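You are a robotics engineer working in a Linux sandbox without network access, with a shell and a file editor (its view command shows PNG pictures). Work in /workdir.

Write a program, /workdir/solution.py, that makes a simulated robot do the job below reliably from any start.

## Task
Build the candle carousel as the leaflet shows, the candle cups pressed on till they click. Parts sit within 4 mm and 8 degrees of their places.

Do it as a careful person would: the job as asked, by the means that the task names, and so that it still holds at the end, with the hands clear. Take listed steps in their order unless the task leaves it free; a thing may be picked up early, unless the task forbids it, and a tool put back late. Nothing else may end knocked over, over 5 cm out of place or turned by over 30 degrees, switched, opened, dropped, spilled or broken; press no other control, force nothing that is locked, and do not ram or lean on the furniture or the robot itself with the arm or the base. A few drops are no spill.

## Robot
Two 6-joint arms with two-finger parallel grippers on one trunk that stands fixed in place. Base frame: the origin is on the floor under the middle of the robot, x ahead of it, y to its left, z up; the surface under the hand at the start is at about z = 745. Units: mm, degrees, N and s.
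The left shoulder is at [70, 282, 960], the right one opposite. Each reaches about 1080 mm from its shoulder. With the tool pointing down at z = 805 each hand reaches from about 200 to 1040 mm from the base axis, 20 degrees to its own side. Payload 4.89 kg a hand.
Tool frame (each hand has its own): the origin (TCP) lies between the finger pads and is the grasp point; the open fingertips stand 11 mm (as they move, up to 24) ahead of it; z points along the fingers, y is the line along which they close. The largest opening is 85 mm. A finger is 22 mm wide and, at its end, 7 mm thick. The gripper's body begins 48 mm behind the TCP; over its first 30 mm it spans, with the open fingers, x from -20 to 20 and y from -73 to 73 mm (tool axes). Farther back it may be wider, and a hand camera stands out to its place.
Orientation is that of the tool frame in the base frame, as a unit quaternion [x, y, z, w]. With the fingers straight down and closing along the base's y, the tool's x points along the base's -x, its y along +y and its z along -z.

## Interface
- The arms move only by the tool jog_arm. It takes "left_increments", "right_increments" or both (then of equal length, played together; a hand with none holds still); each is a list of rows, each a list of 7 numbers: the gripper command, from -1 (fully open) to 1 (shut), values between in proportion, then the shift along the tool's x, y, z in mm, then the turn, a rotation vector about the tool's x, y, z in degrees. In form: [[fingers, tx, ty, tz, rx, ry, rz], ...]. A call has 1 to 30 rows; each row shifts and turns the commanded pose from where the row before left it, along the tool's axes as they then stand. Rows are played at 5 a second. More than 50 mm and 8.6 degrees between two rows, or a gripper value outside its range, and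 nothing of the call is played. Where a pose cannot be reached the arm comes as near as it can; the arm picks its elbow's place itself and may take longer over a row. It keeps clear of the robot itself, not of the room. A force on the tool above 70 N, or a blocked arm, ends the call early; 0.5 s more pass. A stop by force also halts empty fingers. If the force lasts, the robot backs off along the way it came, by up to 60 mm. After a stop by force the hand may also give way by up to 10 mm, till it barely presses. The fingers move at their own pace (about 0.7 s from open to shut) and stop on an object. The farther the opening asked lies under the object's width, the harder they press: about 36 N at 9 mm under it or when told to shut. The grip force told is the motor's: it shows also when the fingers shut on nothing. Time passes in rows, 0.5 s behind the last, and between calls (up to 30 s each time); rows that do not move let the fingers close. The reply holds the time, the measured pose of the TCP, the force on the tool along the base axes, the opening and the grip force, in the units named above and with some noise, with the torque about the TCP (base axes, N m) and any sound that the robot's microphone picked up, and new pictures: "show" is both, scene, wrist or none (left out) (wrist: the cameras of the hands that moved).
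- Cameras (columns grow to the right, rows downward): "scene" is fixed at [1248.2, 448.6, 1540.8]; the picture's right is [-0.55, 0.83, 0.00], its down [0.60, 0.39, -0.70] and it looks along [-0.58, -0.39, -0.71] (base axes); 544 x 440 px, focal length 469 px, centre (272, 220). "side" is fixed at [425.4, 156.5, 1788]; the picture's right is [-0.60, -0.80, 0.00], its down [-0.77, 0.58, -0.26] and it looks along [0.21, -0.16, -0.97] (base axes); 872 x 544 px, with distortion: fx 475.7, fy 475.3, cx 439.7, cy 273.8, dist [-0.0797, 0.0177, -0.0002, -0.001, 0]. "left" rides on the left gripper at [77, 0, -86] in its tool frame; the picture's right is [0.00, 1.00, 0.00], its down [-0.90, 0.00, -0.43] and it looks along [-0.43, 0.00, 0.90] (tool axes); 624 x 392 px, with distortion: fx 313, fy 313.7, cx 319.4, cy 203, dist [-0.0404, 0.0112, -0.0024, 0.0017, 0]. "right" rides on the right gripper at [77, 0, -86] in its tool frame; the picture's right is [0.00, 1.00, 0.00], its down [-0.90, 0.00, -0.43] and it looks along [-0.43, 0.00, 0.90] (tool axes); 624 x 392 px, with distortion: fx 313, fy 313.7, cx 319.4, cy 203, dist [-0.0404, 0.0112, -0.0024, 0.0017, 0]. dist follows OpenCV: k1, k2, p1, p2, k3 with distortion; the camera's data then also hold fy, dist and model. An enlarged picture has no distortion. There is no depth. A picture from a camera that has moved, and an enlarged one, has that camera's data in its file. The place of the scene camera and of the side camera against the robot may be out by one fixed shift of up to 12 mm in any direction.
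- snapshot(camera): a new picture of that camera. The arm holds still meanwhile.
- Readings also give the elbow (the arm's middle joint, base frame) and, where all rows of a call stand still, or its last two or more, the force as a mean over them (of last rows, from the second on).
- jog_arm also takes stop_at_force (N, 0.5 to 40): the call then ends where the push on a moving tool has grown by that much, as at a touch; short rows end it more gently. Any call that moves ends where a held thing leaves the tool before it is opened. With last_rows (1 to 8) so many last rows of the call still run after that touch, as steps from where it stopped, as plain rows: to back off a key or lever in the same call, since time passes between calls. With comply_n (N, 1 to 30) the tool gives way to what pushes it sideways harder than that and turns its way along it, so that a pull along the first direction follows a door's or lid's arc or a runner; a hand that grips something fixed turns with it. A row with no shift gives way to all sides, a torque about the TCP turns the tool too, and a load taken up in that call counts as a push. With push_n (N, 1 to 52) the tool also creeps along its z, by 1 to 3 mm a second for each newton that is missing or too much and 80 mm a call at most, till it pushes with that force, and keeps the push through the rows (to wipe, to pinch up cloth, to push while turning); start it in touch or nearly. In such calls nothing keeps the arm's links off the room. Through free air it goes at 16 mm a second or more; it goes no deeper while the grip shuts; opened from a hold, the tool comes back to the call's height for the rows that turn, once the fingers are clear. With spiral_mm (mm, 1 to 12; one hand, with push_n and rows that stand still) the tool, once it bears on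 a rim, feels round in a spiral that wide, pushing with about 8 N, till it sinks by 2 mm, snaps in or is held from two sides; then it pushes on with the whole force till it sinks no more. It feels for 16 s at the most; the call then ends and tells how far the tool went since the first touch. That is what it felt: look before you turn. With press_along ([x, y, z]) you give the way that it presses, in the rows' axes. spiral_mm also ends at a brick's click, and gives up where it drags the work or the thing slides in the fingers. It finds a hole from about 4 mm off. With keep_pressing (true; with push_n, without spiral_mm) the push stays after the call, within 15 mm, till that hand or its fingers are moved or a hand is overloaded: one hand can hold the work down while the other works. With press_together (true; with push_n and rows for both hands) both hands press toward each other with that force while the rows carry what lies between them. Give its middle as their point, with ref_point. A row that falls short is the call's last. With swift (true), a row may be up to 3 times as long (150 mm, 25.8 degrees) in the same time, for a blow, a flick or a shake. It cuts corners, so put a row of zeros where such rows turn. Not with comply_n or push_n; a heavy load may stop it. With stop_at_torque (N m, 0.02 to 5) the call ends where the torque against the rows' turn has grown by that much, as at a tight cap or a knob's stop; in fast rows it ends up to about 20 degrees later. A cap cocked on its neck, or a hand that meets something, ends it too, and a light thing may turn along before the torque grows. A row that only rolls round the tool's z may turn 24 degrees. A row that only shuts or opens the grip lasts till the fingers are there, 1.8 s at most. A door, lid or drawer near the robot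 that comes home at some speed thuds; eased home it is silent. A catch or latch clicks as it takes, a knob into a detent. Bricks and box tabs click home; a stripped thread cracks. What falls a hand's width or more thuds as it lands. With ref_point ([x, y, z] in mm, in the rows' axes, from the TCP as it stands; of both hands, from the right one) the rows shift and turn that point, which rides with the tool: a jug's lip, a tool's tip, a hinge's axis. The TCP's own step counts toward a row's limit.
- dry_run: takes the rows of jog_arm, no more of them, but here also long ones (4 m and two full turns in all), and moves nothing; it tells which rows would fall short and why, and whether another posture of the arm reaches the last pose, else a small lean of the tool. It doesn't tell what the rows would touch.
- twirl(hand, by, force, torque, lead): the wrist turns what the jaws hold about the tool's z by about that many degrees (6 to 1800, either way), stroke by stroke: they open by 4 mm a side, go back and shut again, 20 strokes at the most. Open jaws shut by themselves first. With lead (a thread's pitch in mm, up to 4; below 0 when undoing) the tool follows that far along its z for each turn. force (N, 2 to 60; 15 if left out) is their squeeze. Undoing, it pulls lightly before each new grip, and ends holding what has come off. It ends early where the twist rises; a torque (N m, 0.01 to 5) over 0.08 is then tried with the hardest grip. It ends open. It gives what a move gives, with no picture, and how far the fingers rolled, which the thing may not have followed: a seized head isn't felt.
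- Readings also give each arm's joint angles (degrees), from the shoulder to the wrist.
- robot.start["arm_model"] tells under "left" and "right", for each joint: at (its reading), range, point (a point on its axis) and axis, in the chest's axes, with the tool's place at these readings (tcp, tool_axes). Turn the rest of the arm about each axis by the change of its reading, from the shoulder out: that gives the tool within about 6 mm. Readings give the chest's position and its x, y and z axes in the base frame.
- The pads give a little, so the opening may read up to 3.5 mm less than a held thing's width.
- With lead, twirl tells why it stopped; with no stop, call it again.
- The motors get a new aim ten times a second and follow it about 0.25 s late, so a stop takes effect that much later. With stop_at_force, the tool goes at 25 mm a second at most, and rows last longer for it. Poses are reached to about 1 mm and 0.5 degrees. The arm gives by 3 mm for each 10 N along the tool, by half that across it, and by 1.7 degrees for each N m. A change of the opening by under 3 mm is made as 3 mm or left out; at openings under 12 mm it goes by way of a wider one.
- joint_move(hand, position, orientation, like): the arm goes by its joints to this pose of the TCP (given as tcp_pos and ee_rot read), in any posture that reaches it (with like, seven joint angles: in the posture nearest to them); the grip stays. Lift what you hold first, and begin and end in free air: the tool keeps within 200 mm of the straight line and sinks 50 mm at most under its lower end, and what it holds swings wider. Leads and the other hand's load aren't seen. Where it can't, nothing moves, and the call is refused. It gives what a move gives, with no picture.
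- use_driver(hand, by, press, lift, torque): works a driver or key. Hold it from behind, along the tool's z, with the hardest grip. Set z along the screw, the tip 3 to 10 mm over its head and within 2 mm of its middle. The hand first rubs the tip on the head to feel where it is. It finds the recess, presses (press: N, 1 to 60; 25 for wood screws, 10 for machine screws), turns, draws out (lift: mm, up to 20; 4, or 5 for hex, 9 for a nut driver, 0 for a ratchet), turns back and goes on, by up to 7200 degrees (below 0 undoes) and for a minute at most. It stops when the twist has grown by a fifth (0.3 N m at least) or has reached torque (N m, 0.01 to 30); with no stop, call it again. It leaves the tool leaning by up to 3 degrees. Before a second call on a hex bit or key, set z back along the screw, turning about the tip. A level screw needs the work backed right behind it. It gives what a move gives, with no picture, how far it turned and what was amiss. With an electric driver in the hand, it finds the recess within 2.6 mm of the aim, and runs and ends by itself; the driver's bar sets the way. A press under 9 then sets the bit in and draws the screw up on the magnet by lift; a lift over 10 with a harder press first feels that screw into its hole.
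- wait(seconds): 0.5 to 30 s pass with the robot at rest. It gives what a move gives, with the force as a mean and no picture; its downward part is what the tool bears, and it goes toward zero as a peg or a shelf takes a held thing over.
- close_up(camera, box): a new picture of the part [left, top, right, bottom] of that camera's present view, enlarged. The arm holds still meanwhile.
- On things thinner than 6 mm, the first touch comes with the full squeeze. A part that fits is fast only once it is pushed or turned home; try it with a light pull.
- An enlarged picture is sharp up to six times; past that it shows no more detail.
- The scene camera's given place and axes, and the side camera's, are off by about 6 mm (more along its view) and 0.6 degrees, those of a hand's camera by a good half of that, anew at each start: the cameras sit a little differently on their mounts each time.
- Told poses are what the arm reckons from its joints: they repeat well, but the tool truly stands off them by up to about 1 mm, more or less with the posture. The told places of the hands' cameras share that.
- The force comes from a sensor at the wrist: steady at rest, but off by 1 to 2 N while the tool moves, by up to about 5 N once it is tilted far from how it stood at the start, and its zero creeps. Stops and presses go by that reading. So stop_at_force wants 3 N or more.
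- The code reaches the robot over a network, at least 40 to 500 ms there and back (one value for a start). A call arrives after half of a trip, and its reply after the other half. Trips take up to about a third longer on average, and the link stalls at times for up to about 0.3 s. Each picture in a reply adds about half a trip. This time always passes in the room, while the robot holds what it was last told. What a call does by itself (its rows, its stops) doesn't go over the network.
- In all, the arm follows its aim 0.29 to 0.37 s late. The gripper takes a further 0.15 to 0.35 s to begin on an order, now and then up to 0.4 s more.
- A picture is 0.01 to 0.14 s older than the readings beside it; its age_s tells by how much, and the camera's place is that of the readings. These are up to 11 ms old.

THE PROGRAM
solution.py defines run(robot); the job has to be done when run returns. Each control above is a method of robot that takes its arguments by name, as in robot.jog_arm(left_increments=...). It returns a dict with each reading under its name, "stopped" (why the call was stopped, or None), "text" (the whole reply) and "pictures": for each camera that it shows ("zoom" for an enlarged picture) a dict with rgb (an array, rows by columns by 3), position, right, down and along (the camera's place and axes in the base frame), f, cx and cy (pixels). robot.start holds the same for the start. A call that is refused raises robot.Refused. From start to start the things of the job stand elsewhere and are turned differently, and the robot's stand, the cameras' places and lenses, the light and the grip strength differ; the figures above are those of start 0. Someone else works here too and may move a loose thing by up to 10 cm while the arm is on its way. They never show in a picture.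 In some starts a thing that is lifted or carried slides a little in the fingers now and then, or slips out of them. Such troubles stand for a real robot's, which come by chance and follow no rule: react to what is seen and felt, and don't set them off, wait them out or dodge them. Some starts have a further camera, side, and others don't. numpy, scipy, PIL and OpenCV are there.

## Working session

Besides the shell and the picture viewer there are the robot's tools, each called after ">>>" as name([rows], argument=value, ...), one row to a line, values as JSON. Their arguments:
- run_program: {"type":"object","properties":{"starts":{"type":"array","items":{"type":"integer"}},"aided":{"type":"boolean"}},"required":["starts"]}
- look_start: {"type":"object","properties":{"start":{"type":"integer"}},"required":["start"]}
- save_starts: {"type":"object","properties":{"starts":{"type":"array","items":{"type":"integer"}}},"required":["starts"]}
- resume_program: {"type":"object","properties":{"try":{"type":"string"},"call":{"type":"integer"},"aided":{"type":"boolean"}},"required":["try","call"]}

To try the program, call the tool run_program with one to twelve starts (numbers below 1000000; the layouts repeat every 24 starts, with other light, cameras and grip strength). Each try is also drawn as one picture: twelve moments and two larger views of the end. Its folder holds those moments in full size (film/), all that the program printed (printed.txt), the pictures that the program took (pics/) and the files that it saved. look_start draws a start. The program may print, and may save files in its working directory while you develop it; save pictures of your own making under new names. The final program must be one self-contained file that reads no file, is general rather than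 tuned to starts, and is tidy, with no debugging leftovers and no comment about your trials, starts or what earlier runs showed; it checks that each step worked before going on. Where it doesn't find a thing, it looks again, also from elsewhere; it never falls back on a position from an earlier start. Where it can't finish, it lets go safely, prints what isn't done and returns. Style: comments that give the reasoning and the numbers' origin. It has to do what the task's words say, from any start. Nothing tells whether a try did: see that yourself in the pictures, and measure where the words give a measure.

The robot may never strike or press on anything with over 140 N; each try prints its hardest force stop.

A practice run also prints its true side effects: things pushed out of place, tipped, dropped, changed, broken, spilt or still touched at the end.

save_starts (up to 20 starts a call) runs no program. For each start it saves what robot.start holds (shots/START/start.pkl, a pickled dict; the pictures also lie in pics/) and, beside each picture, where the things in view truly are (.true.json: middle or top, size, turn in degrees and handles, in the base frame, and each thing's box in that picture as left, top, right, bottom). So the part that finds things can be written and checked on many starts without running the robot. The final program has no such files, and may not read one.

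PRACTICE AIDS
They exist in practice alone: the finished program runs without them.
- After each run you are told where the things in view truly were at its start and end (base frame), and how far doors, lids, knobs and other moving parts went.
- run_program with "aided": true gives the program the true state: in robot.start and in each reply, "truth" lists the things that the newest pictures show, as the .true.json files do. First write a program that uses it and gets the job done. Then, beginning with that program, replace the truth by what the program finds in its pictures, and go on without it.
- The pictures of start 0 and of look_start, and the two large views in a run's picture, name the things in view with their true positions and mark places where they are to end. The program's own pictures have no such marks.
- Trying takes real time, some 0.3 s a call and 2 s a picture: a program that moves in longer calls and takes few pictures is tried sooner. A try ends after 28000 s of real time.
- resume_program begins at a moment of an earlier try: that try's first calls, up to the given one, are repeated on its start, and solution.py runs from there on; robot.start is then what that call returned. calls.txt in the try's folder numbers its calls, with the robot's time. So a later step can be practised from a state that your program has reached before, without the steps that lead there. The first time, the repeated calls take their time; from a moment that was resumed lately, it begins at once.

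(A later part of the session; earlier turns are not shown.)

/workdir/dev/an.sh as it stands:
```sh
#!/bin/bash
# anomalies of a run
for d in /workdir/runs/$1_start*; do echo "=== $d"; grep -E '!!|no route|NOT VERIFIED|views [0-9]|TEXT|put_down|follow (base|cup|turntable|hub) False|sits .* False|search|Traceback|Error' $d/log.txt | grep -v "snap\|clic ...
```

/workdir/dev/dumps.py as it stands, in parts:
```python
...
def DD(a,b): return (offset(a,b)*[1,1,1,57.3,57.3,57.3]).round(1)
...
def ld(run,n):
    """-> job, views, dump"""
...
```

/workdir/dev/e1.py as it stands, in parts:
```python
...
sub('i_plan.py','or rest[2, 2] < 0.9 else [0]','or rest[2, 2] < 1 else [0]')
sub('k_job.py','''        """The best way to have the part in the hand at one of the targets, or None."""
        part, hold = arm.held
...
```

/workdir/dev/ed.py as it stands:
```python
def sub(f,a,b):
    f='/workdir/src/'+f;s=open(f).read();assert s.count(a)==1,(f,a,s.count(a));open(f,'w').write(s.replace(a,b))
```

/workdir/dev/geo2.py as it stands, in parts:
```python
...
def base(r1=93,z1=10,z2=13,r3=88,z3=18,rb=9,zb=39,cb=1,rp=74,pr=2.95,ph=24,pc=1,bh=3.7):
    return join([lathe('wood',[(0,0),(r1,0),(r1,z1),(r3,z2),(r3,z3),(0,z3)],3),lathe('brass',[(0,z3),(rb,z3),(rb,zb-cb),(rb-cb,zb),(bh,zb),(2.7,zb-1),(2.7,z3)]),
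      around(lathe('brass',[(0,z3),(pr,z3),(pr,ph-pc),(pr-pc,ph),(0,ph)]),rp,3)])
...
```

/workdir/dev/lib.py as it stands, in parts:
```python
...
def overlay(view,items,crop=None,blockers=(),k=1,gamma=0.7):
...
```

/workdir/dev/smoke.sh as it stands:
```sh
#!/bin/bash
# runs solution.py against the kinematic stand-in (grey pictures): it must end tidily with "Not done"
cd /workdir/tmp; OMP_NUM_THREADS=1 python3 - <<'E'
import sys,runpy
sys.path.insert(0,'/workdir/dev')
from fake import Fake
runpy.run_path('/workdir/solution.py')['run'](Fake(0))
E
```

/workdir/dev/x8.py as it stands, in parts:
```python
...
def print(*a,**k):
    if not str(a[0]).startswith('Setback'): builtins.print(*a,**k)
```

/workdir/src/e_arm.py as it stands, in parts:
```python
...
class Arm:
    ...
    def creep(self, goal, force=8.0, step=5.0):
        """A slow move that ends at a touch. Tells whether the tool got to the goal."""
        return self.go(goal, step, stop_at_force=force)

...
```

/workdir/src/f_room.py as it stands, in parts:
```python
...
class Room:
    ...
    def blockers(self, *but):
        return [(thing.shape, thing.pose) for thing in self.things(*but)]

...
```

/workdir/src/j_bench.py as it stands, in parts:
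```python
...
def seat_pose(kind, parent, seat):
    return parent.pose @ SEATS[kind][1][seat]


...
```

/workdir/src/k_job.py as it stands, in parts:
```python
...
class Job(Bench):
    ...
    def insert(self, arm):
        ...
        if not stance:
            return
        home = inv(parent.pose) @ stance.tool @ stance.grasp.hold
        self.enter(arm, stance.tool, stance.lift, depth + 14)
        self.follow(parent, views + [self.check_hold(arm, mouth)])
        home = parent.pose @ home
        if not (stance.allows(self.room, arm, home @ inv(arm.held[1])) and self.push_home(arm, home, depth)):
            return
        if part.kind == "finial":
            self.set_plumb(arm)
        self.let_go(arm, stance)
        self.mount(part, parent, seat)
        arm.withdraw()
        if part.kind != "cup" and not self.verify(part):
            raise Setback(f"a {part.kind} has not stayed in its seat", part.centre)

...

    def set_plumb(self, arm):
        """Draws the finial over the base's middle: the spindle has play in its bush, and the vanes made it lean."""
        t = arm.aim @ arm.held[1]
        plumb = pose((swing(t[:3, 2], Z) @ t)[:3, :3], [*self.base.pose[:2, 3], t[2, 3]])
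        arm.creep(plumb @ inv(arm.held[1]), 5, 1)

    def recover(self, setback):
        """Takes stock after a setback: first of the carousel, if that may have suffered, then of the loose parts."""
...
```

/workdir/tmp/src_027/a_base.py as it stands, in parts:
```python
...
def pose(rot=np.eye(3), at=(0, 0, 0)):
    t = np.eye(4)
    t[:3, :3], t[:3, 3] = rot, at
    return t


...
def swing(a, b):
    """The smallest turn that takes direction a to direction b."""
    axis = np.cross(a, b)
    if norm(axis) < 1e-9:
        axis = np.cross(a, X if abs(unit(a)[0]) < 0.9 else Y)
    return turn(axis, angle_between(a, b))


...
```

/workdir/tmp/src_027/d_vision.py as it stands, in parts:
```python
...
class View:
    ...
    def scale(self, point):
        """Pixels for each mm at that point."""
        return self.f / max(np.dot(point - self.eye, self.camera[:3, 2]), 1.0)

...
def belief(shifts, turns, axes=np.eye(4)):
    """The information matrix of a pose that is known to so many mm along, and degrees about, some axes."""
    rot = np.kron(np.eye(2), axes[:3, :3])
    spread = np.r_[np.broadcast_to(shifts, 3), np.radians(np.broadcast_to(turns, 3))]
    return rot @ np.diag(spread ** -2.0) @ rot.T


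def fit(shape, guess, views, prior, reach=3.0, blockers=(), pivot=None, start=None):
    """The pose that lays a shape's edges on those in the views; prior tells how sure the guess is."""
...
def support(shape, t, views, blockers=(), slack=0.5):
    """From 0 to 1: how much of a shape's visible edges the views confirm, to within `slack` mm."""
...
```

```bash
cd /workdir/dev; cp -r ../src ../tmp/src_029; cat > /tmp/e.py <<'E'
from ed import sub
sub('k_job.py','''        if part.kind == "finial":
            self.set_plumb(arm)
''','')
sub('k_job.py','''    def set_plumb(self, arm):
        """Draws the finial over the base's middle: the spindle has play in its bush, and the vanes made it lean."""
        t = arm.aim @ arm.held[1]
        plumb = pose((swing(t[:3, 2], Z) @ t)[:3, :3], [*self.base.pose[:2, 3], t[2, 3]])
        arm.creep(plumb @ inv(arm.held[1]), 5, 1)

''','')
E
PYTHONPATH=. python3 /tmp/e.py; cd ..; python3 dev/build.py dev/trace.py; dev/smoke.sh
```

```text
Not done, as no hand camera gets a clear view of the base. Not in the carousel: 3 x cup, 1 x spindle, 1 x turntable, 3 x tree, 3 x candle, 1 x hub, 6 x vane, 1 x finial.
```

>>> run_program(starts=[313,314,315,317,318,319,321,322,324,326])

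```text
start 313: the program ran to its end; ended at 1401 s after 803 calls; force stops 0; side effects: none; picture: runs/030_start313/film.png
truly, at the start (base frame, mm): chime candle middle [766.0, 267.0, 782.0], turned 10.0 degrees; chime candle middle [793.0, 131.0, 782.0], turned 172.0 degrees; chime candle middle [728.0, 161.0, 782.0], turned -169.0 degrees; spindle middle [766.0, -144.0, 824.0], turned -90.0 degrees; turntable middle [680.0, 353.0, 766.0], turned -166.0 degrees; fir tree middle [685.0, 120.0, 778.0], turned 167.0 degrees; fir tree middle [687.0, -221.0, 778.0], turned 44.0 degrees; fir tree middle [732.0, -261.0, 778.0], turned 51.0 degrees; fan hub middle [698.0, -406.0, 770.0], turned -114.0 degrees; fan vane middle [959.0, 272.0, 751.0], turned 78.0 degrees; fan vane middle [869.0, 140.0, 760.0], turned 54.0 degrees; fan vane middle [815.0, 324.0, 760.0], turned 84.0 degrees; fan vane middle [755.0, -308.0, 760.0], turned 0.0 degrees; fan vane middle [862.0, -180.0, 764.0], turned -70.0 degrees; fan vane middle [816.0, -389.0, 760.0], turned 30.0 degrees; finial middle [928.0, -180.0, 770.0], turned 163.0 degrees
truly, at the end (base frame, mm): chime candle middle [776.0, 60.0, 809.0], turned 3.0 degrees; chime candle middle [772.0, -67.0, 809.0], turned -152.0 degrees; chime candle middle [884.0, -6.0, 809.0], turned -176.0 degrees; spindle middle [812.0, -4.0, 842.0], turned -90.0 degrees; turntable middle [812.0, -4.0, 812.0], turned 149.0 degrees; fir tree middle [829.0, 25.0, 830.0], turned -144.0 degrees; fir tree middle [779.0, -3.0, 831.0], turned 48.0 degrees; fir tree middle [828.0, -33.0, 830.0], turned 7.0 degrees; fan hub middle [813.0, -3.0, 910.0], turned 148.0 degrees; fan vane middle [757.0, 32.0, 906.0], turned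 148.0 degrees; fan vane middle [755.0, -34.0, 907.0], turned -152.0 degrees; fan vane middle [811.0, -69.0, 907.0], turned -92.0 degrees; fan vane middle [869.0, -38.0, 907.0], turned -32.0 degrees; fan vane middle [815.0, 63.0, 906.0], turned 88.0 degrees; fan vane middle [871.0, 28.0, 907.0], turned 28.0 degrees; finial middle [813.0, -3.0, 934.0], turned -180.0 degrees
Setback: a cup is no longer where it was.
Setback: the base is not as it was.
Setback: the fingers have not shut squarely on a vane.
The carousel is built.

start 314: the program ran to its end; ended at 1595 s after 786 calls; force stops 0; side effects: none; picture: runs/030_start314/film.png
truly, at the start (base frame, mm): chime candle middle [739.0, 158.0, 782.0], turned 59.0 degrees; chime candle middle [937.0, 69.0, 782.0], turned 32.0 degrees; chime candle middle [642.0, 265.0, 782.0], turned -22.0 degrees; spindle middle [766.0, -194.0, 824.0], turned -90.0 degrees; turntable middle [715.0, 280.0, 766.0], turned -90.0 degrees; fir tree middle [668.0, -35.0, 778.0], turned -166.0 degrees; fir tree middle [709.0, -355.0, 778.0], turned 166.0 degrees; fir tree middle [832.0, -411.0, 778.0], turned -56.0 degrees; fan hub middle [730.0, -441.0, 770.0], turned 9.0 degrees; fan vane middle [864.0, 90.0, 771.0], turned 0.0 degrees; fan vane middle [864.0, 160.0, 771.0], turned 0.0 degrees; fan vane middle [955.0, 201.0, 757.0], turned 36.0 degrees; fan vane middle [839.0, -225.0, 762.0], turned -5.0 degrees; fan vane middle [922.0, -283.0, 755.0], turned -177.0 degrees; fan vane middle [909.0, -415.0, 760.0], turned -40.0 degrees; finial middle [784.0, -295.0, 770.0], turned -5.0 degrees
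truly, at the end (base frame, mm): chime candle middle [773.0, 5.0, 809.0], turned 33.0 degrees; chime candle middle [884.0, -59.0, 809.0], turned 16.0 degrees; chime candle middle [773.0, -124.0, 809.0], turned -27.0 degrees; spindle middle [812.0, -60.0, 842.0], turned -88.0 degrees; turntable middle [811.0, -60.0, 812.0], turned -89.0 degrees; fir tree middle [828.0, -31.0, 830.0], turned -100.0 degrees; fir tree middle [829.0, -88.0, 830.0], turned 146.0 degrees; fir tree middle [779.0, -60.0, 831.0], turned -32.0 degrees; fan hub middle [813.0, -60.0, 910.0], turned -31.0 degrees; fan vane middle [812.0, -126.0, 907.0], turned -91.0 degrees; fan vane middle [756.0, -92.0, 907.0], turned -151.0 degrees; fan vane middle [757.0, -26.0, 907.0], turned 149.0 degrees; fan vane middle [871.0, -28.0, 906.0], turned 29.0 degrees; fan vane middle [814.0, 6.0, 907.0], turned 89.0 degrees; fan vane middle [870.0, -94.0, 906.0], turned -31.0 degrees; finial middle [814.0, -60.0, 934.0], turned 6.0 degrees
The carousel is built.

start 315: the program ran to its end; ended at 1510 s after 789 calls; force stops 0; side effects: none; picture: runs/030_start315/film.png
truly, at the start (base frame, mm): chime candle middle [630.0, 75.0, 773.0], turned -120.0 degrees; chime candle middle [694.0, 20.0, 782.0], turned -3.0 degrees; chime candle middle [677.0, 261.0, 782.0], turned 38.0 degrees; spindle middle [766.0, -144.0, 824.0], turned -90.0 degrees; turntable middle [683.0, 398.0, 766.0], turned -39.0 degrees; fir tree middle [656.0, -158.0, 778.0], turned 31.0 degrees; fir tree middle [714.0, -168.0, 778.0], turned -72.0 degrees; fir tree middle [695.0, -208.0, 778.0], turned -171.0 degrees; fan hub middle [800.0, -424.0, 770.0], turned 103.0 degrees; fan vane middle [840.0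, 320.0, 760.0], turned 20.0 degrees; fan vane middle [831.0, 127.0, 766.0], turned 25.0 degrees; fan vane middle [943.0, 317.0, 757.0], turned -40.0 degrees; fan vane middle [677.0, -340.0, 760.0], turned -42.0 degrees; fan vane middle [692.0, -433.0, 758.0], turned -17.0 degrees; fan vane middle [793.0, -335.0, 760.0], turned -169.0 degrees; finial middle [768.0, -261.0, 770.0], turned -7.0 degrees
truly, at the end (base frame, mm): chime candle middle [773.0, -73.0, 809.0], turned -128.0 degrees; chime candle middle [884.0, -10.0, 809.0], turned -20.0 degrees; chime candle middle [773.0, 55.0, 809.0], turned 18.0 degrees; spindle middle [812.0, -9.0, 842.0], turned -84.0 degrees; turntable middle [811.0, -9.0, 812.0], turned -89.0 degrees; fir tree middle [779.0, -10.0, 831.0], turned 42.0 degrees; fir tree middle [829.0, -38.0, 830.0], turned -118.0 degrees; fir tree middle [827.0, 19.0, 830.0], turned -144.0 degrees; fan hub middle [813.0, -9.0, 910.0], turned 32.0 degrees; fan vane middle [754.0, 21.0, 908.0], turned 152.0 degrees; fan vane middle [810.0, 57.0, 907.0], turned 92.0 degrees; fan vane middle [757.0, -45.0, 908.0], turned -148.0 degrees; fan vane middle [869.0, 26.0, 906.0], turned 32.0 degrees; fan vane middle [816.0, -75.0, 907.0], turned -88.0 degrees; fan vane middle [871.0, -40.0, 906.0], turned -28.0 degrees; finial middle [814.0, -9.0, 934.0], turned 13.0 degrees
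Setback: the spindle is not as it was.
Setback: the spindle is not as it was.
Setback: the spindle is not as it was.
The carousel is built.

start 317: the program ran to its end; ended at 1512 s after 752 calls; force stops 0; side effects: none; picture: runs/030_start317/film.png
truly, at the start (base frame, mm): chime candle middle [939.0, 137.0, 782.0], turned 38.0 degrees; chime candle middle [973.0, 304.0, 752.0], turned -90.0 degrees; spindle middle [766.0, -144.0, 824.0], turned -90.0 degrees; turntable middle [759.0, 374.0, 766.0], turned 146.0 degrees; fir tree middle [664.0, -144.0, 778.0], turned -135.0 degrees; fir tree middle [655.0, -244.0, 778.0], turned 42.0 degrees; fir tree middle [788.0, -295.0, 778.0], turned -3.0 degrees; fan hub middle [706.0, -370.0, 770.0], turned 100.0 degrees; fan vane middle [888.0, 184.0, 760.0], turned 5.0 degrees; fan vane middle [896.0, 228.0, 760.0], turned -178.0 degrees; fan vane middle [888.0, 329.0, 760.0], turned -56.0 degrees; fan vane middle [864.0, -160.0, 771.0], turned 0.0 degrees; fan vane middle [917.0, -271.0, 760.0], turned 169.0 degrees; fan vane middle [841.0, -400.0, 760.0], turned -28.0 degrees; finial middle [914.0, -325.0, 770.0], turned 5.0 degrees; candle cup middle [764.0, 276.0, 764.0], turned -135.0 degrees
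truly, at the end (base frame, mm): chime candle middle [773.0, 52.0, 809.0], turned -90.0 degrees; chime candle middle [772.0, -75.0, 809.0], turned -150.0 degrees; chime candle middle [884.0, -12.0, 809.0], turned 63.0 degrees; spindle middle [811.0, -13.0, 842.0], turned -84.0 degrees; turntable middle [811.0, -12.0, 812.0], turned 149.0 degrees; fir tree middle [827.0, -41.0, 830.0], turned -12.0 degrees; fir tree middle [778.0, -12.0, 831.0], turned 20.0 degrees; fan hub middle [812.0, -14.0, 910.0], turned 30.0 degrees; fan vane middle [811.0, 52.0, 908.0], turned 90.0 degrees; fan vane middle [755.0, -47.0, 907.0], turned -150.0 degrees; fan vane middle [754.0, 19.0, 908.0], turned 150.0 degrees; fan vane middle [869.0, -46.0, 906.0], turned -30.0 degrees; fan vane middle [812.0, -80.0, 906.0], turned -90.0 degrees; fan vane middle [869.0, 20.0, 907.0], turned 30.0 degrees; finial middle [812.0, -15.0, 934.0], turned 22.0 degrees; candle cup middle [884.0, -12.0, 783.0], turned -154.0 degrees
Setback: the fingers have not shut squarely on a candle.
Setback: a candle is no longer where it was.
The carousel is built.

start 318: the program ran to its end; ended at 1330 s after 704 calls; force stops 0; side effects: none; picture: runs/030_start318/film.png
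truly, at the start (base frame, mm): chime candle middle [917.0, -278.0, 782.0], turned 159.0 degrees; chime candle middle [763.0, -584.0, 773.0], turned -43.0 degrees; chime candle middle [904.0, -197.0, 782.0], turned 24.0 degrees; spindle middle [511.0, -573.0, 824.0], turned -135.0 degrees; turntable middle [810.0, -201.0, 766.0], turned -135.0 degrees; fir tree middle [415.0, -493.0, 778.0], turned -100.0 degrees; fir tree middle [611.0, -710.0, 778.0], turned -172.0 degrees; fir tree middle [478.0, -839.0, 778.0], turned -43.0 degrees; fan hub middle [299.0, -681.0, 770.0], turned -173.0 degrees; fan vane middle [556.0, -350.0, 760.0], turned 47.0 degrees; fan vane middle [710.0, -379.0, 765.0], turned 81.0 degrees; fan vane middle [836.0, -406.0, 765.0], turned -42.0 degrees; fan vane middle [418.0, -723.0, 760.0], turned -121.0 degrees; fan vane middle [540.0, -686.0, 760.0], turned -94.0 degrees; fan vane middle [535.0, -811.0, 756.0], turned -152.0 degrees; finial middle [448.0, -541.0, 770.0], turned -156.0 degrees
truly, at the end (base frame, mm): chime candle middle [656.0, -438.0, 809.0], turned -166.0 degrees; chime candle middle [565.0, -528.0, 809.0], turned -48.0 degrees; chime candle middle [689.0, -561.0, 809.0], turned 4.0 degrees; spindle middle [638.0, -509.0, 842.0], turned -109.0 degrees; turntable middle [638.0, -509.0, 812.0], turned -135.0 degrees; fir tree middle [670.0, -501.0, 830.0], turned -74.0 degrees; fir tree middle [615.0, -485.0, 831.0], turned -147.0 degrees; fir tree middle [629.0, -541.0, 831.0], turned -101.0 degrees; fan hub middle [639.0, -508.0, 910.0], turned -135.0 degrees; fan vane middle [592.0, -555.0, 908.0], turned -135.0 degrees; fan vane middle [686.0, -462.0, 906.0], turned 45.0 degrees; fan vane middle [703.0, -526.0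, 906.0], turned -15.0 degrees; fan vane middle [656.0, -572.0, 907.0], turned -75.0 degrees; fan vane middle [622.0, -445.0, 907.0], turned 105.0 degrees; fan vane middle [576.0, -491.0, 907.0], turned 165.0 degrees; finial middle [639.0, -509.0, 934.0], turned -141.0 degrees
Setback: a cup is no longer where it was.
Setback: the fingers have not shut squarely on a vane.
The carousel is built.

start 319: the program ran to its end; ended at 1306 s after 716 calls; force stops 0; side effects: none; picture: runs/030_start319/film.png
truly, at the start (base frame, mm): chime candle middle [608.0, 193.0, 752.0], turned 90.0 degrees; chime candle middle [903.0, 357.0, 782.0], turned -109.0 degrees; chime candle middle [791.0, 392.0, 782.0], turned 24.0 degrees; spindle middle [766.0, -144.0, 824.0], turned -90.0 degrees; turntable middle [697.0, 389.0, 766.0], turned 140.0 degrees; fir tree middle [688.0, 73.0, 778.0], turned -14.0 degrees; fir tree middle [729.0, -241.0, 778.0], turned 17.0 degrees; fir tree middle [796.0, -277.0, 778.0], turned -8.0 degrees; fan hub middle [794.0, -409.0, 770.0], turned 152.0 degrees; fan vane middle [798.0, 199.0, 760.0], turned 85.0 degrees; fan vane middle [892.0, 210.0, 760.0], turned 152.0 degrees; fan vane middle [880.0, 292.0, 760.0], turned -36.0 degrees; fan vane middle [919.0, -173.0, 759.0], turned -5.0 degrees; fan vane middle [660.0, -362.0, 760.0], turned 117.0 degrees; fan vane middle [826.0, -197.0, 760.0], turned 158.0 degrees; finial middle [668.0, -297.0, 770.0], turned 85.0 degrees
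truly, at the end (base frame, mm): chime candle middle [774.0, -74.0, 809.0], turned -73.0 degrees; chime candle middle [774.0, 54.0, 809.0], turned -122.0 degrees; chime candle middle [885.0, -10.0, 809.0], turned -15.0 degrees; spindle middle [812.0, -10.0, 842.0], turned -88.0 degrees; turntable middle [812.0, -10.0, 812.0], turned 29.0 degrees; fir tree middle [829.0, 18.0, 830.0], turned 41.0 degrees; fir tree middle [779.0, -10.0, 831.0], turned 25.0 degrees; fir tree middle [828.0, -39.0, 830.0], turned -51.0 degrees; fan hub middle [813.0, -11.0, 910.0], turned 90.0 degrees; fan vane middle [813.0, 55.0, 907.0], turned 91.0 degrees; fan vane middle [756.0, -45.0, 907.0], turned -150.0 degrees; fan vane middle [756.0, 21.0, 908.0], turned 150.0 degrees; fan vane middle [870.0, 22.0, 906.0], turned 31.0 degrees; fan vane middle [871.0, -44.0, 906.0], turned -29.0 degrees; fan vane middle [814.0, -77.0, 906.0], turned -90.0 degrees; finial middle [813.0, -11.0, 934.0], turned 104.0 degrees
The carousel is built.

start 321: the program ran to its end; ended at 1283 s after 719 calls; force stops 0; side effects: none; picture: runs/030_start321/film.png
truly, at the start (base frame, mm): chime candle middle [880.0, 211.0, 782.0], turned 179.0 degrees; chime candle middle [951.0, 216.0, 773.0], turned -55.0 degrees; chime candle middle [858.0, 252.0, 782.0], turned -38.0 degrees; spindle middle [766.0, -144.0, 824.0], turned -90.0 degrees; turntable middle [749.0, 349.0, 766.0], turned 40.0 degrees; fir tree middle [800.0, 111.0, 778.0], turned 3.0 degrees; fir tree middle [657.0, -228.0, 778.0], turned 26.0 degrees; fir tree middle [684.0, -474.0, 755.0], turned 27.0 degrees; fan hub middle [804.0, -423.0, 770.0], turned -16.0 degrees; fan vane middle [663.0, 17.0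, 760.0], turned 110.0 degrees; fan vane middle [771.0, 175.0, 765.0], turned -150.0 degrees; fan vane middle [870.0, 368.0, 760.0], turned -58.0 degrees; fan vane middle [871.0, -162.0, 765.0], turned 160.0 degrees; fan vane middle [687.0, -358.0, 760.0], turned -122.0 degrees; fan vane middle [833.0, -322.0, 761.0], turned 173.0 degrees; finial middle [754.0, -329.0, 770.0], turned 77.0 degrees
truly, at the end (base frame, mm): chime candle middle [884.0, -11.0, 809.0], turned -168.0 degrees; chime candle middle [773.0, -76.0, 809.0], turned -61.0 degrees; chime candle middle [773.0, 52.0, 809.0], turned -44.0 degrees; spindle middle [811.0, -12.0, 842.0], turned -94.0 degrees; turntable middle [811.0, -12.0, 812.0], turned 32.0 degrees; fir tree middle [827.0, 17.0, 830.0], turned 72.0 degrees; fir tree middle [829.0, -40.0, 830.0], turned -6.0 degrees; fir tree middle [778.0, -13.0, 831.0], turned 44.0 degrees; fan hub middle [813.0, -12.0, 910.0], turned -89.0 degrees; fan vane middle [812.0, 54.0, 907.0], turned 91.0 degrees; fan vane middle [755.0, 20.0, 907.0], turned 151.0 degrees; fan vane middle [756.0, -46.0, 906.0], turned -149.0 degrees; fan vane middle [814.0, -78.0, 906.0], turned -89.0 degrees; fan vane middle [869.0, 22.0, 907.0], turned 31.0 degrees; fan vane middle [870.0, -44.0, 907.0], turned -29.0 degrees; finial middle [813.0, -13.0, 934.0], turned 91.0 degrees
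The carousel is built.

start 322: the program ran to its end; ended at 1581 s after 778 calls; force stops 0; side effects: none; picture: runs/030_start322/film.png
truly, at the start (base frame, mm): chime candle middle [701.0, 241.0, 782.0], turned 15.0 degrees; chime candle middle [631.0, 256.0, 773.0], turned -17.0 degrees; chime candle middle [607.0, 323.0, 752.0], turned -90.0 degrees; spindle middle [766.0, -144.0, 824.0], turned -90.0 degrees; turntable middle [761.0, 314.0, 766.0], turned 5.0 degrees; fir tree middle [674.0, -38.0, 778.0], turned 20.0 degrees; fir tree middle [849.0, -344.0, 778.0], turned 35.0 degrees; fir tree middle [649.0, -222.0, 778.0], turned -36.0 degrees; fan hub middle [689.0, -371.0, 770.0], turned 5.0 degrees; fan vane middle [805.0, 193.0, 760.0], turned 89.0 degrees; fan vane middle [625.0, 162.0, 751.0], turned 95.0 degrees; fan vane middle [887.0, 215.0, 760.0], turned -139.0 degrees; fan vane middle [864.0, -160.0, 771.0], turned 0.0 degrees; fan vane middle [915.0, -360.0, 760.0], turned -174.0 degrees; fan vane middle [935.0, -273.0, 761.0], turned 97.0 degrees; finial middle [807.0, -347.0, 770.0], turned 131.0 degrees
truly, at the end (base frame, mm): chime candle middle [882.0, -12.0, 809.0], turned 5.0 degrees; chime candle middle [772.0, 53.0, 809.0], turned -24.0 degrees; chime candle middle [770.0, -75.0, 809.0], turned -151.0 degrees; spindle middle [809.0, -12.0, 842.0], turned -83.0 degrees; turntable middle [809.0, -12.0, 812.0], turned 28.0 degrees; fir tree middle [826.0, 16.0, 831.0], turned 83.0 degrees; fir tree middle [776.0, -11.0, 831.0], turned 58.0 degrees; fir tree middle [825.0, -41.0, 830.0], turned -69.0 degrees; fan hub middle [810.0, -13.0, 910.0], turned -30.0 degrees; fan vane middle [867.0,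 20.0, 906.0], turned 30.0 degrees; fan vane middle [810.0, 53.0, 907.0], turned 90.0 degrees; fan vane middle [753.0, 19.0, 908.0], turned 150.0 degrees; fan vane middle [868.0, -46.0, 906.0], turned -30.0 degrees; fan vane middle [753.0, -47.0, 907.0], turned -150.0 degrees; fan vane middle [810.0, -79.0, 906.0], turned -90.0 degrees; finial middle [810.0, -13.0, 934.0], turned 145.0 degrees
Setback: a candle is no longer where it was.
The carousel is built.

start 324: the program ran to its end; ended at 1351 s after 726 calls; force stops 0; side effects: none; picture: runs/030_start324/film.png
truly, at the start (base frame, mm): chime candle middle [948.0, 159.0, 773.0], turned -67.0 degrees; chime candle middle [908.0, 187.0, 782.0], turned -95.0 degrees; chime candle middle [645.0, 47.0, 782.0], turned -30.0 degrees; spindle middle [766.0, -144.0, 824.0], turned -90.0 degrees; turntable middle [654.0, 367.0, 766.0], turned -145.0 degrees; fir tree middle [658.0, -36.0, 778.0], turned -120.0 degrees; fir tree middle [642.0, -236.0, 778.0], turned 21.0 degrees; fir tree middle [646.0, -370.0, 778.0], turned 99.0 degrees; fan hub middle [743.0, -436.0, 769.0], turned -160.0 degrees; fan vane middle [790.0, 378.0, 760.0], turned -24.0 degrees; fan vane middle [886.0, 342.0, 760.0], turned 27.0 degrees; fan vane middle [646.0, 220.0, 757.0], turned 153.0 degrees; fan vane middle [878.0, -201.0, 760.0], turned -91.0 degrees; fan vane middle [914.0, -320.0, 760.0], turned 173.0 degrees; fan vane middle [781.0, -283.0, 760.0], turned -123.0 degrees; finial middle [847.0, -336.0, 770.0], turned -47.0 degrees
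truly, at the end (base frame, mm): chime candle middle [770.0, -74.0, 809.0], turned -81.0 degrees; chime candle middle [772.0, 54.0, 809.0], turned -116.0 degrees; chime candle middle [882.0, -11.0, 809.0], turned -45.0 degrees; spindle middle [809.0, -11.0, 842.0], turned -79.0 degrees; turntable middle [809.0, -10.0, 812.0], turned 148.0 degrees; fir tree middle [826.0, 17.0, 831.0], turned -68.0 degrees; fir tree middle [776.0, -10.0, 831.0], turned 25.0 degrees; fir tree middle [824.0, -40.0, 830.0], turned 73.0 degrees; fan hub middle [809.0, -13.0, 910.0], turned 92.0 degrees; fan vane middle [753.0, -48.0, 906.0], turned -148.0 degrees; fan vane middle [751.0, 18.0, 907.0], turned 152.0 degrees; fan vane middle [807.0, 53.0, 908.0], turned 92.0 degrees; fan vane middle [867.0, -44.0, 906.0], turned -28.0 degrees; fan vane middle [811.0, -79.0, 906.0], turned -88.0 degrees; fan vane middle [865.0, 22.0, 907.0], turned 32.0 degrees; finial middle [809.0, -13.0, 934.0], turned 4.0 degrees
The carousel is built.

start 326: the program ran to its end; ended at 1530 s after 769 calls; force stops 0; side effects: none; picture: runs/030_start326/film.png
truly, at the start (base frame, mm): chime candle middle [647.0, 27.0, 782.0], turned -112.0 degrees; chime candle middle [671.0, -88.0, 782.0], turned 45.0 degrees; chime candle middle [667.0, -44.0, 782.0], turned 61.0 degrees; spindle middle [766.0, -144.0, 824.0], turned -90.0 degrees; turntable middle [648.0, 304.0, 766.0], turned -75.0 degrees; fir tree middle [971.0, -63.0, 756.0], turned -87.0 degrees; fir tree middle [939.0, -349.0, 778.0], turned -123.0 degrees; fir tree middle [708.0, -279.0, 778.0], turned -36.0 degrees; fan hub middle [670.0, -419.0, 770.0], turned -79.0 degrees; fan vane middle [812.0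, 144.0, 762.0], turned 50.0 degrees; fan vane middle [864.0, 210.0, 771.0], turned 0.0 degrees; fan vane middle [865.0, 295.0, 760.0], turned 117.0 degrees; fan vane middle [827.0, -238.0, 766.0], turned -26.0 degrees; fan vane middle [658.0, -237.0, 760.0], turned 91.0 degrees; fan vane middle [799.0, -391.0, 760.0], turned 126.0 degrees; finial middle [975.0, -287.0, 754.0], turned -97.0 degrees
truly, at the end (base frame, mm): chime candle middle [774.0, 55.0, 809.0], turned -155.0 degrees; chime candle middle [885.0, -9.0, 809.0], turned 33.0 degrees; chime candle middle [774.0, -73.0, 809.0], turned 59.0 degrees; spindle middle [812.0, -9.0, 842.0], turned -90.0 degrees; turntable middle [812.0, -9.0, 812.0], turned -90.0 degrees; fir tree middle [779.0, -9.0, 831.0], turned -14.0 degrees; fir tree middle [829.0, 19.0, 830.0], turned -92.0 degrees; fir tree middle [829.0, -38.0, 830.0], turned 52.0 degrees; fan hub middle [814.0, -9.0, 910.0], turned -151.0 degrees; fan vane middle [756.0, -42.0, 908.0], turned -151.0 degrees; fan vane middle [814.0, 57.0, 907.0], turned 90.0 degrees; fan vane middle [757.0, 24.0, 908.0], turned 150.0 degrees; fan vane middle [871.0, -43.0, 906.0], turned -31.0 degrees; fan vane middle [871.0, 23.0, 906.0], turned 30.0 degrees; fan vane middle [813.0, -75.0, 907.0], turned -91.0 degrees; finial middle [814.0, -9.0, 934.0], turned -56.0 degrees
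The carousel is built.
```

```bash
cd /workdir; dev/an.sh 030 170 12; grep -n "tree" runs/030_start317/log.txt | tail -8 | cut -c1-150; grep -n "spindle" runs/030_start315/log.txt | cut -c1-170 | head -30
```

```text
=== /workdir/runs/030_start313
  201   56   !! Setback a cup is no longer where it was
  323   64   follow base False [0. 0. 0. 0. 0. 0.] yaw -0 d019
  323   64   !! Setback the base is not as it was
  330   64    follow base False [0. 0. 0. 0. 0. 0.] yaw -0 d020
  869  138  > put_down d073 call 512
 1121  182  > put_down d098 call 653
 1219  198   !! Setback the fingers have not shut squarely on a vane
 1250  202  > put_down d111 call 724
 1401  247  END real 2567 MB 530
=== /workdir/runs/030_start314
 1193  172  > put_down d085 call 605
 1317  186  > put_down d095 call 660
 1361  190  > put_down d100 call 680
 1404  194  > put_down d105 call 700
 1595  247  END real 2769 MB 546
=== /workdir/runs/030_start315
  836  132   !! Setback the spindle is not as it was
  849  139    sits candle False [-0.1  2.  -2.2][ 1.3  0.  -5.3]
  881  143   !! Setback the spindle is not as it was
  914  152   !! Setback the spindle is not as it was
 1277  214  > put_down d100 call 689
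 1326  219  > put_down d105 call 710
 1510  270  END real 2695 MB 907
=== /workdir/runs/030_start317
  838  115   !! Setback the fingers have not shut squarely on a candle
  854  116   !! Setback a candle is no longer where it was
  889  120  > put_down d061 call 452
 1484  220   sits candle False [-3.7 -2.1 -2.4][-3.8  5.3 -0.2]
 1512  223  END real 2522 MB 534
=== /workdir/runs/030_start318
  166   50   !! Setback a cup is no longer where it was
 1170  178      TEXT stopped in row 3 (right hand): the held thing left the tool; the commanded pose is now the measured one
 1172  178   !! Setback the fingers have not shut squarely on a vane
 1330  225  END real 2284 MB 574
=== /workdir/runs/030_start319
  896  123  > put_down d071 call 508
 1284  208   sits candle False [-4.  -3.2 -1.4][-5.   5.1 -0.1]
 1306  210  END real 2379 MB 534
=== /workdir/runs/030_start321
  577   95  > put_down d040 call 331
 1260  218   sits candle False [-3.9 -2.9 -1.7][-4.8  5.3 -0.4]
 1283  221  END real 2445 MB 531
=== /workdir/runs/030_start322
  838  114   !! Setback a candle is no longer where it was
  847  115   > search candle
 1581  228  END real 2644 MB 564
=== /workdir/runs/030_start324
 1174  180  > put_down d092 call 647
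 1351  222  END real 2531 MB 544
=== /workdir/runs/030_start326
  513   74  > put_down d030 call 268
  684  108  > put_down d045 call 347
 1239  186  > put_down d095 call 641
 1409  213  > put_down d110 call 724
 1530  254  END real 2715 MB 544
114:  629   89   verified tree[828 -41 830]t1
115:  629   89  > fetch tree d037 call 316
117:  639   90   plan tree[ 788 -296  778]t0 right  close [-0.  1. -0.] dir [-0.  0. -1.] cost 2.7 tip [-0.  0.  8.] w 21.8 35 tilts 0 1 target 0 of 1
127:  691  102   sits tree True [-0.1  0.   0.1][-0.2  0.2  2.8]
128:  691  102   verified tree[777 -12 830]t0
327: 1502  222   sits tree True [ 0.8 -0.   1. ][-0.6 -2.4 -0. ]
328: 1502  222   sits tree True [ 0.3 -0.5 -0.1][-0.3  0.1  0.1]
329: 1502  223   sits tree True [ 1.5 -1.1  0.5][-3.1 -1.6  4. ]
6:  177   71   review d001 24 gone ['spindle[ 764 -151  824]t0'] new ['vane[839 320 760]t28', 'vane[ 792 -335  760]t29', 'vane[ 692 -432  757]t15', 'vane[ 676 -339  760]t
54:  350   77  > fetch spindle d017 call 183
56:  363   78   plan spindle[ 766 -143  824]t1 right  close [-0.  1. -0.] dir [-0.  0. -1.] cost 1.1 tip [ -0.   0. 113.] w 5.0 18 tilts 1 0 target 0 of 1 0.4s
66:  406   79   follow spindle True [-0.2 -0.1 -0.2 -0.5 -1.2 -0. ] yaw -0 
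67:  406   79   sits spindle True [-0.1 -0.1 -0.4][-0.5 -1.2 -0. ]
68:  406   79   verified spindle[808  -8 842]t1
75:  445   83   follow spindle True [ 0.5  0.   0.1 -0.  -0.1 -0. ] yaw -0 
77:  448   84   follow spindle True [-0.  0.  0.  0.  0. -0.] yaw -0 
81:  470   84   follow spindle True [-0.3  0.   0.1 -0.1  0.2 -0. ] yaw -0 
175:  836  132   follow spindle False [0. 0. 0. 0. 0. 0.] yaw -0 d061
176:  836  132   !! Setback the spindle is not as it was
177:  836  132  > recover the spindle is not as it was
193:  881  143   follow spindle False [0. 0. 0. 0. 0. 0.] yaw -0 d064
194:  881  143   !! Setback the spindle is not as it was
195:  881  143  > recover the spindle is not as it was
208:  914  152   follow spindle False [0. 0. 0. 0. 0. 0.] yaw -0 d067
209:  914  152   !! Setback the spindle is not as it was
210:  914  152  > recover the spindle is not as it was
223:  946  161   follow spindle True [ 0.9 -0.6 -0.   0.5  0.3  0. ] yaw 0 
225:  950  162   follow spindle True [-0.9  1.   0.  -0.   1.1  0. ] yaw 0 
228:  967  162   follow spindle False [0. 0. 0. 0. 0. 0.] yaw 0 d071
```

View /workdir/runs/030_start317/film.png

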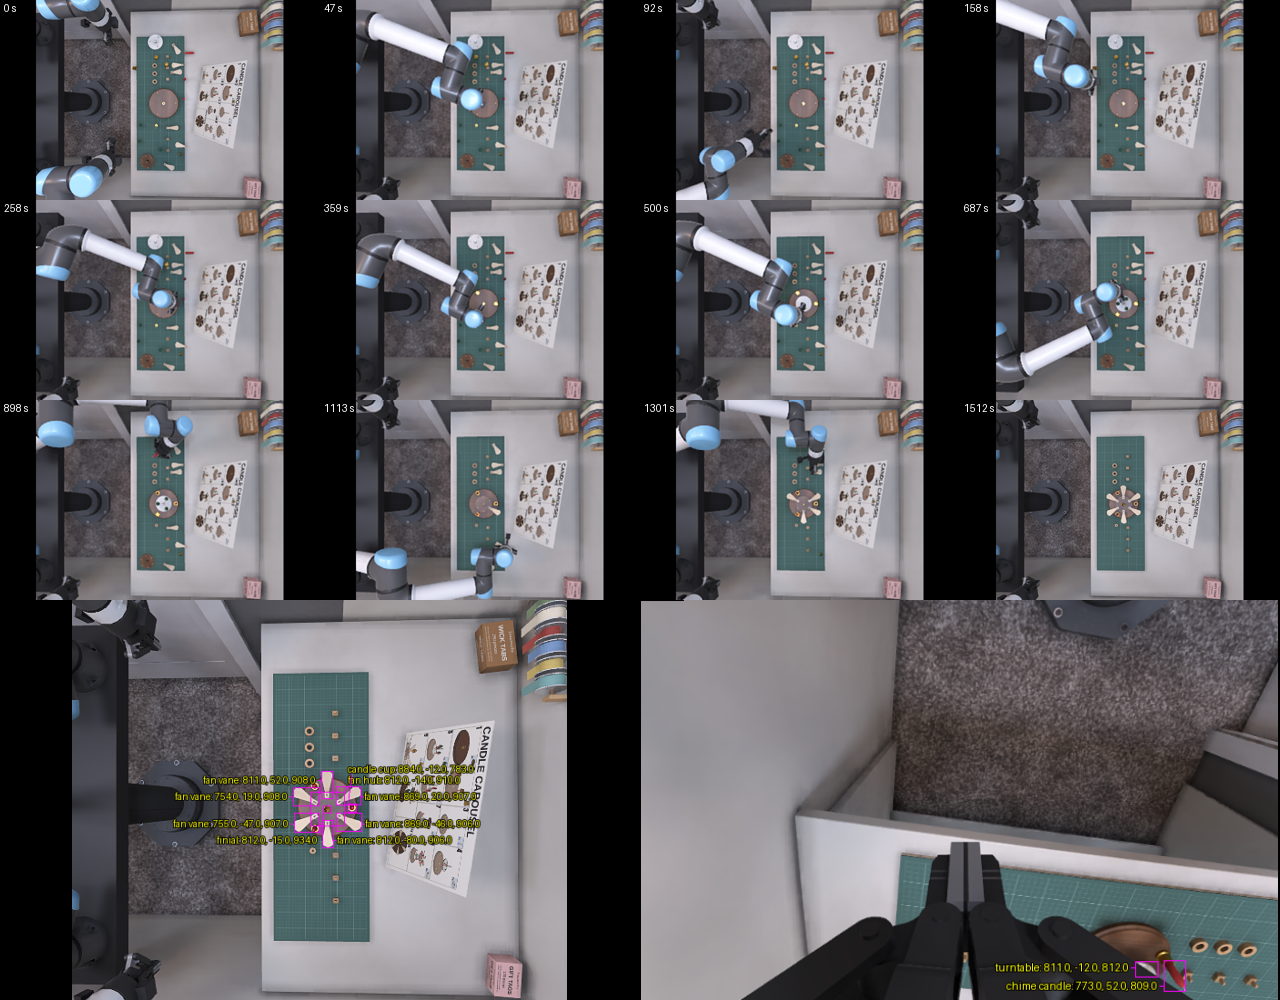

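```bash
cd /workdir/dev; export OMP_NUM_THREADS=1; python3 - <<'E'
from dumps import *
fs=sorted(glob.glob('/workdir/runs/030_start317/pics/*.png'))[-7:-1]
ims=[cv2.resize(cv2.imread(f),(520,327)) for f in fs]
cv2.imwrite('/workdir/tmp/b.png',np.vstack([np.hstack(ims[:3]),np.hstack(ims[3:])]))
ims=[]
for n in (61,64,67):
    j,v,D=ld('030_start315',n);sp=j.room.parts[D['thing']];bl=j.room.blockers(sp)
    guess=seat_pose('spindle',j.base,0)
    t=fit(sp.shape,guess,v,belief((2,2,.4),(1,1,3)),3,bl,np.zeros(3),sp.pose)
    print(n,len(v),DD(t,guess),DD(sp.pose,guess),[round(support(sp.shape,t,[w],bl),2) for w in v],[round(support(sp.shape,t,[w],bl,1),2) for w in v],[round(w.scale(t[:3,3]),1) for w in v])
    ims+=[cv2.resize(overlay(w,[(sp.shape,t)],blockers=bl),(520,327)) for w in v[:2]]
cv2.imwrite('/workdir/tmp/a.png',np.vstack([np.hstack(ims[0::2]),np.hstack(ims[1::2])]))
E
cd ..; sed -n 8,24p runs/030_start313/log.txt | cut -c1-210; grep -B5 -A6 "shut squarely" runs/030_start31[378]/log.txt | grep -v recover | cut -c14-230
```

```text
61 2 [ 2.3 -0.7 -0.  -0.6 -1.6 -0. ] [-0.  -0.1  0.  -0.6 -1.  -0. ] [np.float64(0.39), np.float64(0.38)] [np.float64(0.57), np.float64(0.55)] [np.float64(2.2), np.float64(3.6)]
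64 2 [ 2.3 -2.2 -0.  -0.1 -2.4 -0. ] [-0.  -0.1  0.  -0.6 -1.  -0. ] [np.float64(0.36), np.float64(0.34)] [np.float64(0.57), np.float64(0.46)] [np.float64(3.6), np.float64(2.2)]
67 2 [ 2.1 -1.8 -0.  -0.1 -2.1 -0. ] [-0.  -0.1  0.  -0.6 -1.  -0. ] [np.float64(0.4), np.float64(0.37)] [np.float64(0.6), np.float64(0.5)] [np.float64(3.6), np.float64(2.2)]
  194   56   review d003 3 gone [] new [] moved [] missing {}
  194   56   plan cup[888 341 765]t1 left  close [-0.  1. -0.] dir [ 0.3  0.  -1. ] cost 2.3 tip [1.8 0.  8.6] w 21.0 34 tilts 16 15 target 0 of 3 0.5s
  201   56   !! Setback a cup is no longer where it was
  201   56  > recover a cup is no longer where it was
  204   56   > scan [887.8 341.3 764.7] 130
  208   57    review d004 3 gone [] new ['cup[889 285 765]t2'] moved [('candle[766 267 785]t0', [0.0, -0.0, -1.0, -0.0, 0.0, 7.0])] missing {}
  208   57  > fetch cup d005 call 109
  215   58   review d006 3 gone [] new [] moved [('cup[937 173 765]t0', [0.0, 0.0, -0.0, 1.0, 2.0, -5.0])] missing {}
  215   58   plan cup[937 173 765]t0 left  close [-0.  1. -0.] dir [ 0.3  0.  -1. ] cost 2.3 tip [1.8 0.  8.6] w 21.0 34 tilts 15 15 target 0 of 3 0.5s
  222   58   creep 6 True off [ 0.2  0.6 -0.5  0.2 -0.2 -0.1] F [-0.2  0.   0.2] w 33.9
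  228   58   hold [ 0.6  0.5  0.3  0.1  0.1 -0. ] sup 0.96 w 20.8 d007
  228   58  > insert left d008 call 122
  234   59   follow base True [ 0.1  0.4  0.  -0.  -0.   0. ] yaw -0 
  239   59   hold [-0.1  0.   0.3 -0.   0.2  0. ] sup 0.96 w 20.3 d009
  239   59   follow base True [ 0.5  0.2  0.  -0.  -0.   0. ] yaw 0 
  241   59   creep 6 True off [-0.  -0.  -0.5  0.1  0.  -0.1] F [ 0.3 -0.1 -0.9] w 20.3
  243   59   creep 5 False off [ 0.1 -0.1 10.3  0.1  0.  -0.1] F [ 0.4 -0.5  0.5] w 20.3
t313/log.txt- 1195  194  > fetch vane d105 call 690
t313/log.txt- 1204  195   review d106 3 gone [] new [] moved [] missing {}
t313/log.txt- 1204  195   NO PLAN vane[959 272 752]t24 1 0.2s
t313/log.txt- 1204  197   plan vane[959 272 752]t24 left ROUGH close [0.9 0.4 0.4] dir [ 0.3  0.2 -0.9] cost 6.8 tip [ 0.4 -0.1  9.8] w 19.7 32 tilts 13 16 target 4 of 384 0.9s
t313/log.txt- 1216  198   creep 6 True off [ 0.1 -0.1  0.1 -0.   0.4  0.2] F [-0.6 -0.3  0.1] w 32.3
t313/log.txt: 1219  198   !! Setback the fingers have not shut squarely on a vane
t313/log.txt- 1223  198   > scan [959.2 272.1 752.1] 130
t313/log.txt- 1228  199    review d107 3 gone ['vane[959 272 752]t24'] new ['vane[957 286 752]t24'] moved [] missing {}
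t313/log.txt- 1228  199  > fetch vane d108 call 710
t313/log.txt- 1234  199   review d109 3 gone [] new [] moved [] missing {}
t313/log.txt- 1234  200   NO PLAN vane[958 287 751]t26 1 0.2s
t313/log.txt- 1234  202   plan vane[958 287 751]t26 left ROUGH close [ 1.  -0.   0.3] dir [ 0.3  0.2 -0.9] cost 6.5 tip [ 0.3 -0.5  9.6] w 17.0 30 tilts 13 15 target 52 of 384 0.7s

t317/log.txt-  823  112   review d053 3 gone [] new [] moved [('candle[976 303 752]t90', [1.0, -0.0, -0.0, -9.0, -1.0, -0.0])] missing {}
t317/log.txt-  823  112   NO PLAN candle[976 303 752]t90 1 0.1s
t317/log.txt-  823  114   NO PLAN candle[976 303 752]t90 8 0.1s
t317/log.txt-  823  115   plan candle[976 303 752]t90 left  close [ 0.  1. -0.] dir [ 1.  0. -0.] cost 2.2 tip [ 4.  0. 11.] w 13.8 27 tilts 0 0 target 7 of 96 1.2s
t317/log.txt-  834  115   creep 6 True off [ 0.1 -0.6 -0.4  0.   0.1  0.1] F [-0.6 -1.2  0.3] w 27.6
t317/log.txt:  838  115   !! Setback the fingers have not shut squarely on a candle
t317/log.txt-  842  115   > scan [976.1 303.4 751.8] 130
t317/log.txt-  848  115    review d054 3 gone [] new [] moved [] missing {}
t317/log.txt-  848  115  > fetch candle d055 call 426
t317/log.txt-  854  116   review d056 3 gone ['candle[976 303 752]t90'] new ['candle[1024  304  751]t89'] moved [] missing {}
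t317/log.txt-  854  116   !! Setback a candle is no longer where it was

t318/log.txt- 1157  176   review d094 3 gone [] new [] moved [('vane[ 535 -810  756]t90', [-7.0, 14.0, 1.0, -156.0, -84.0, 30.0])] missing {}
t318/log.txt- 1157  176   NO PLAN vane[ 535 -810  756]t90 1 0.1s
t318/log.txt- 1157  178   plan vane[ 535 -810  756]t90 right ROUGH close [-0.8 -0.2 -0.6] dir [-0.1  1.  -0.2] cost 6.9 tip [-4.9  1.  13.7] w 21.9 34 tilts 13 52 target 1 of 384 0.6s
t318/log.txt- 1169  178   creep 6 True off [-0.  -0.  -0.7 -0.3 -0.1  0.2] F [-0.8 -1.3 -0.1] w 34.6
t318/log.txt- 1170  178      TEXT stopped in row 3 (right hand): the held thing left the tool; the commanded pose is now the measured one
t318/log.txt: 1172  178   !! Setback the fingers have not shut squarely on a vane
t318/log.txt- 1177  178   > scan [ 534.9 -810.1  756. ] 130
t318/log.txt- 1183  179    review d095 3 gone ['vane[ 535 -810  756]t90'] new ['vane[ 513 -818  755]t31'] moved [] missing {}
t318/log.txt- 1183  179  > fetch vane d096 call 635
t318/log.txt- 1189  180   review d097 3 gone [] new [] moved [] missing {}
t318/log.txt- 1189  180   plan vane[ 513 -818  755]t30 right  close [-0. -1. -0.] dir [ 0. -0. -1.] cost 3.9 tip [-0.   0.   9.5] w 11.1 24 tilts 30 1 target 0 of 1 0.2s
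t318/log.txt- 1201  180   creep 6 True off [ 0.1 -0.   0.1  0.   0.2  0.1] F [-0.6 -1.6 -0.3] w 23.9
```

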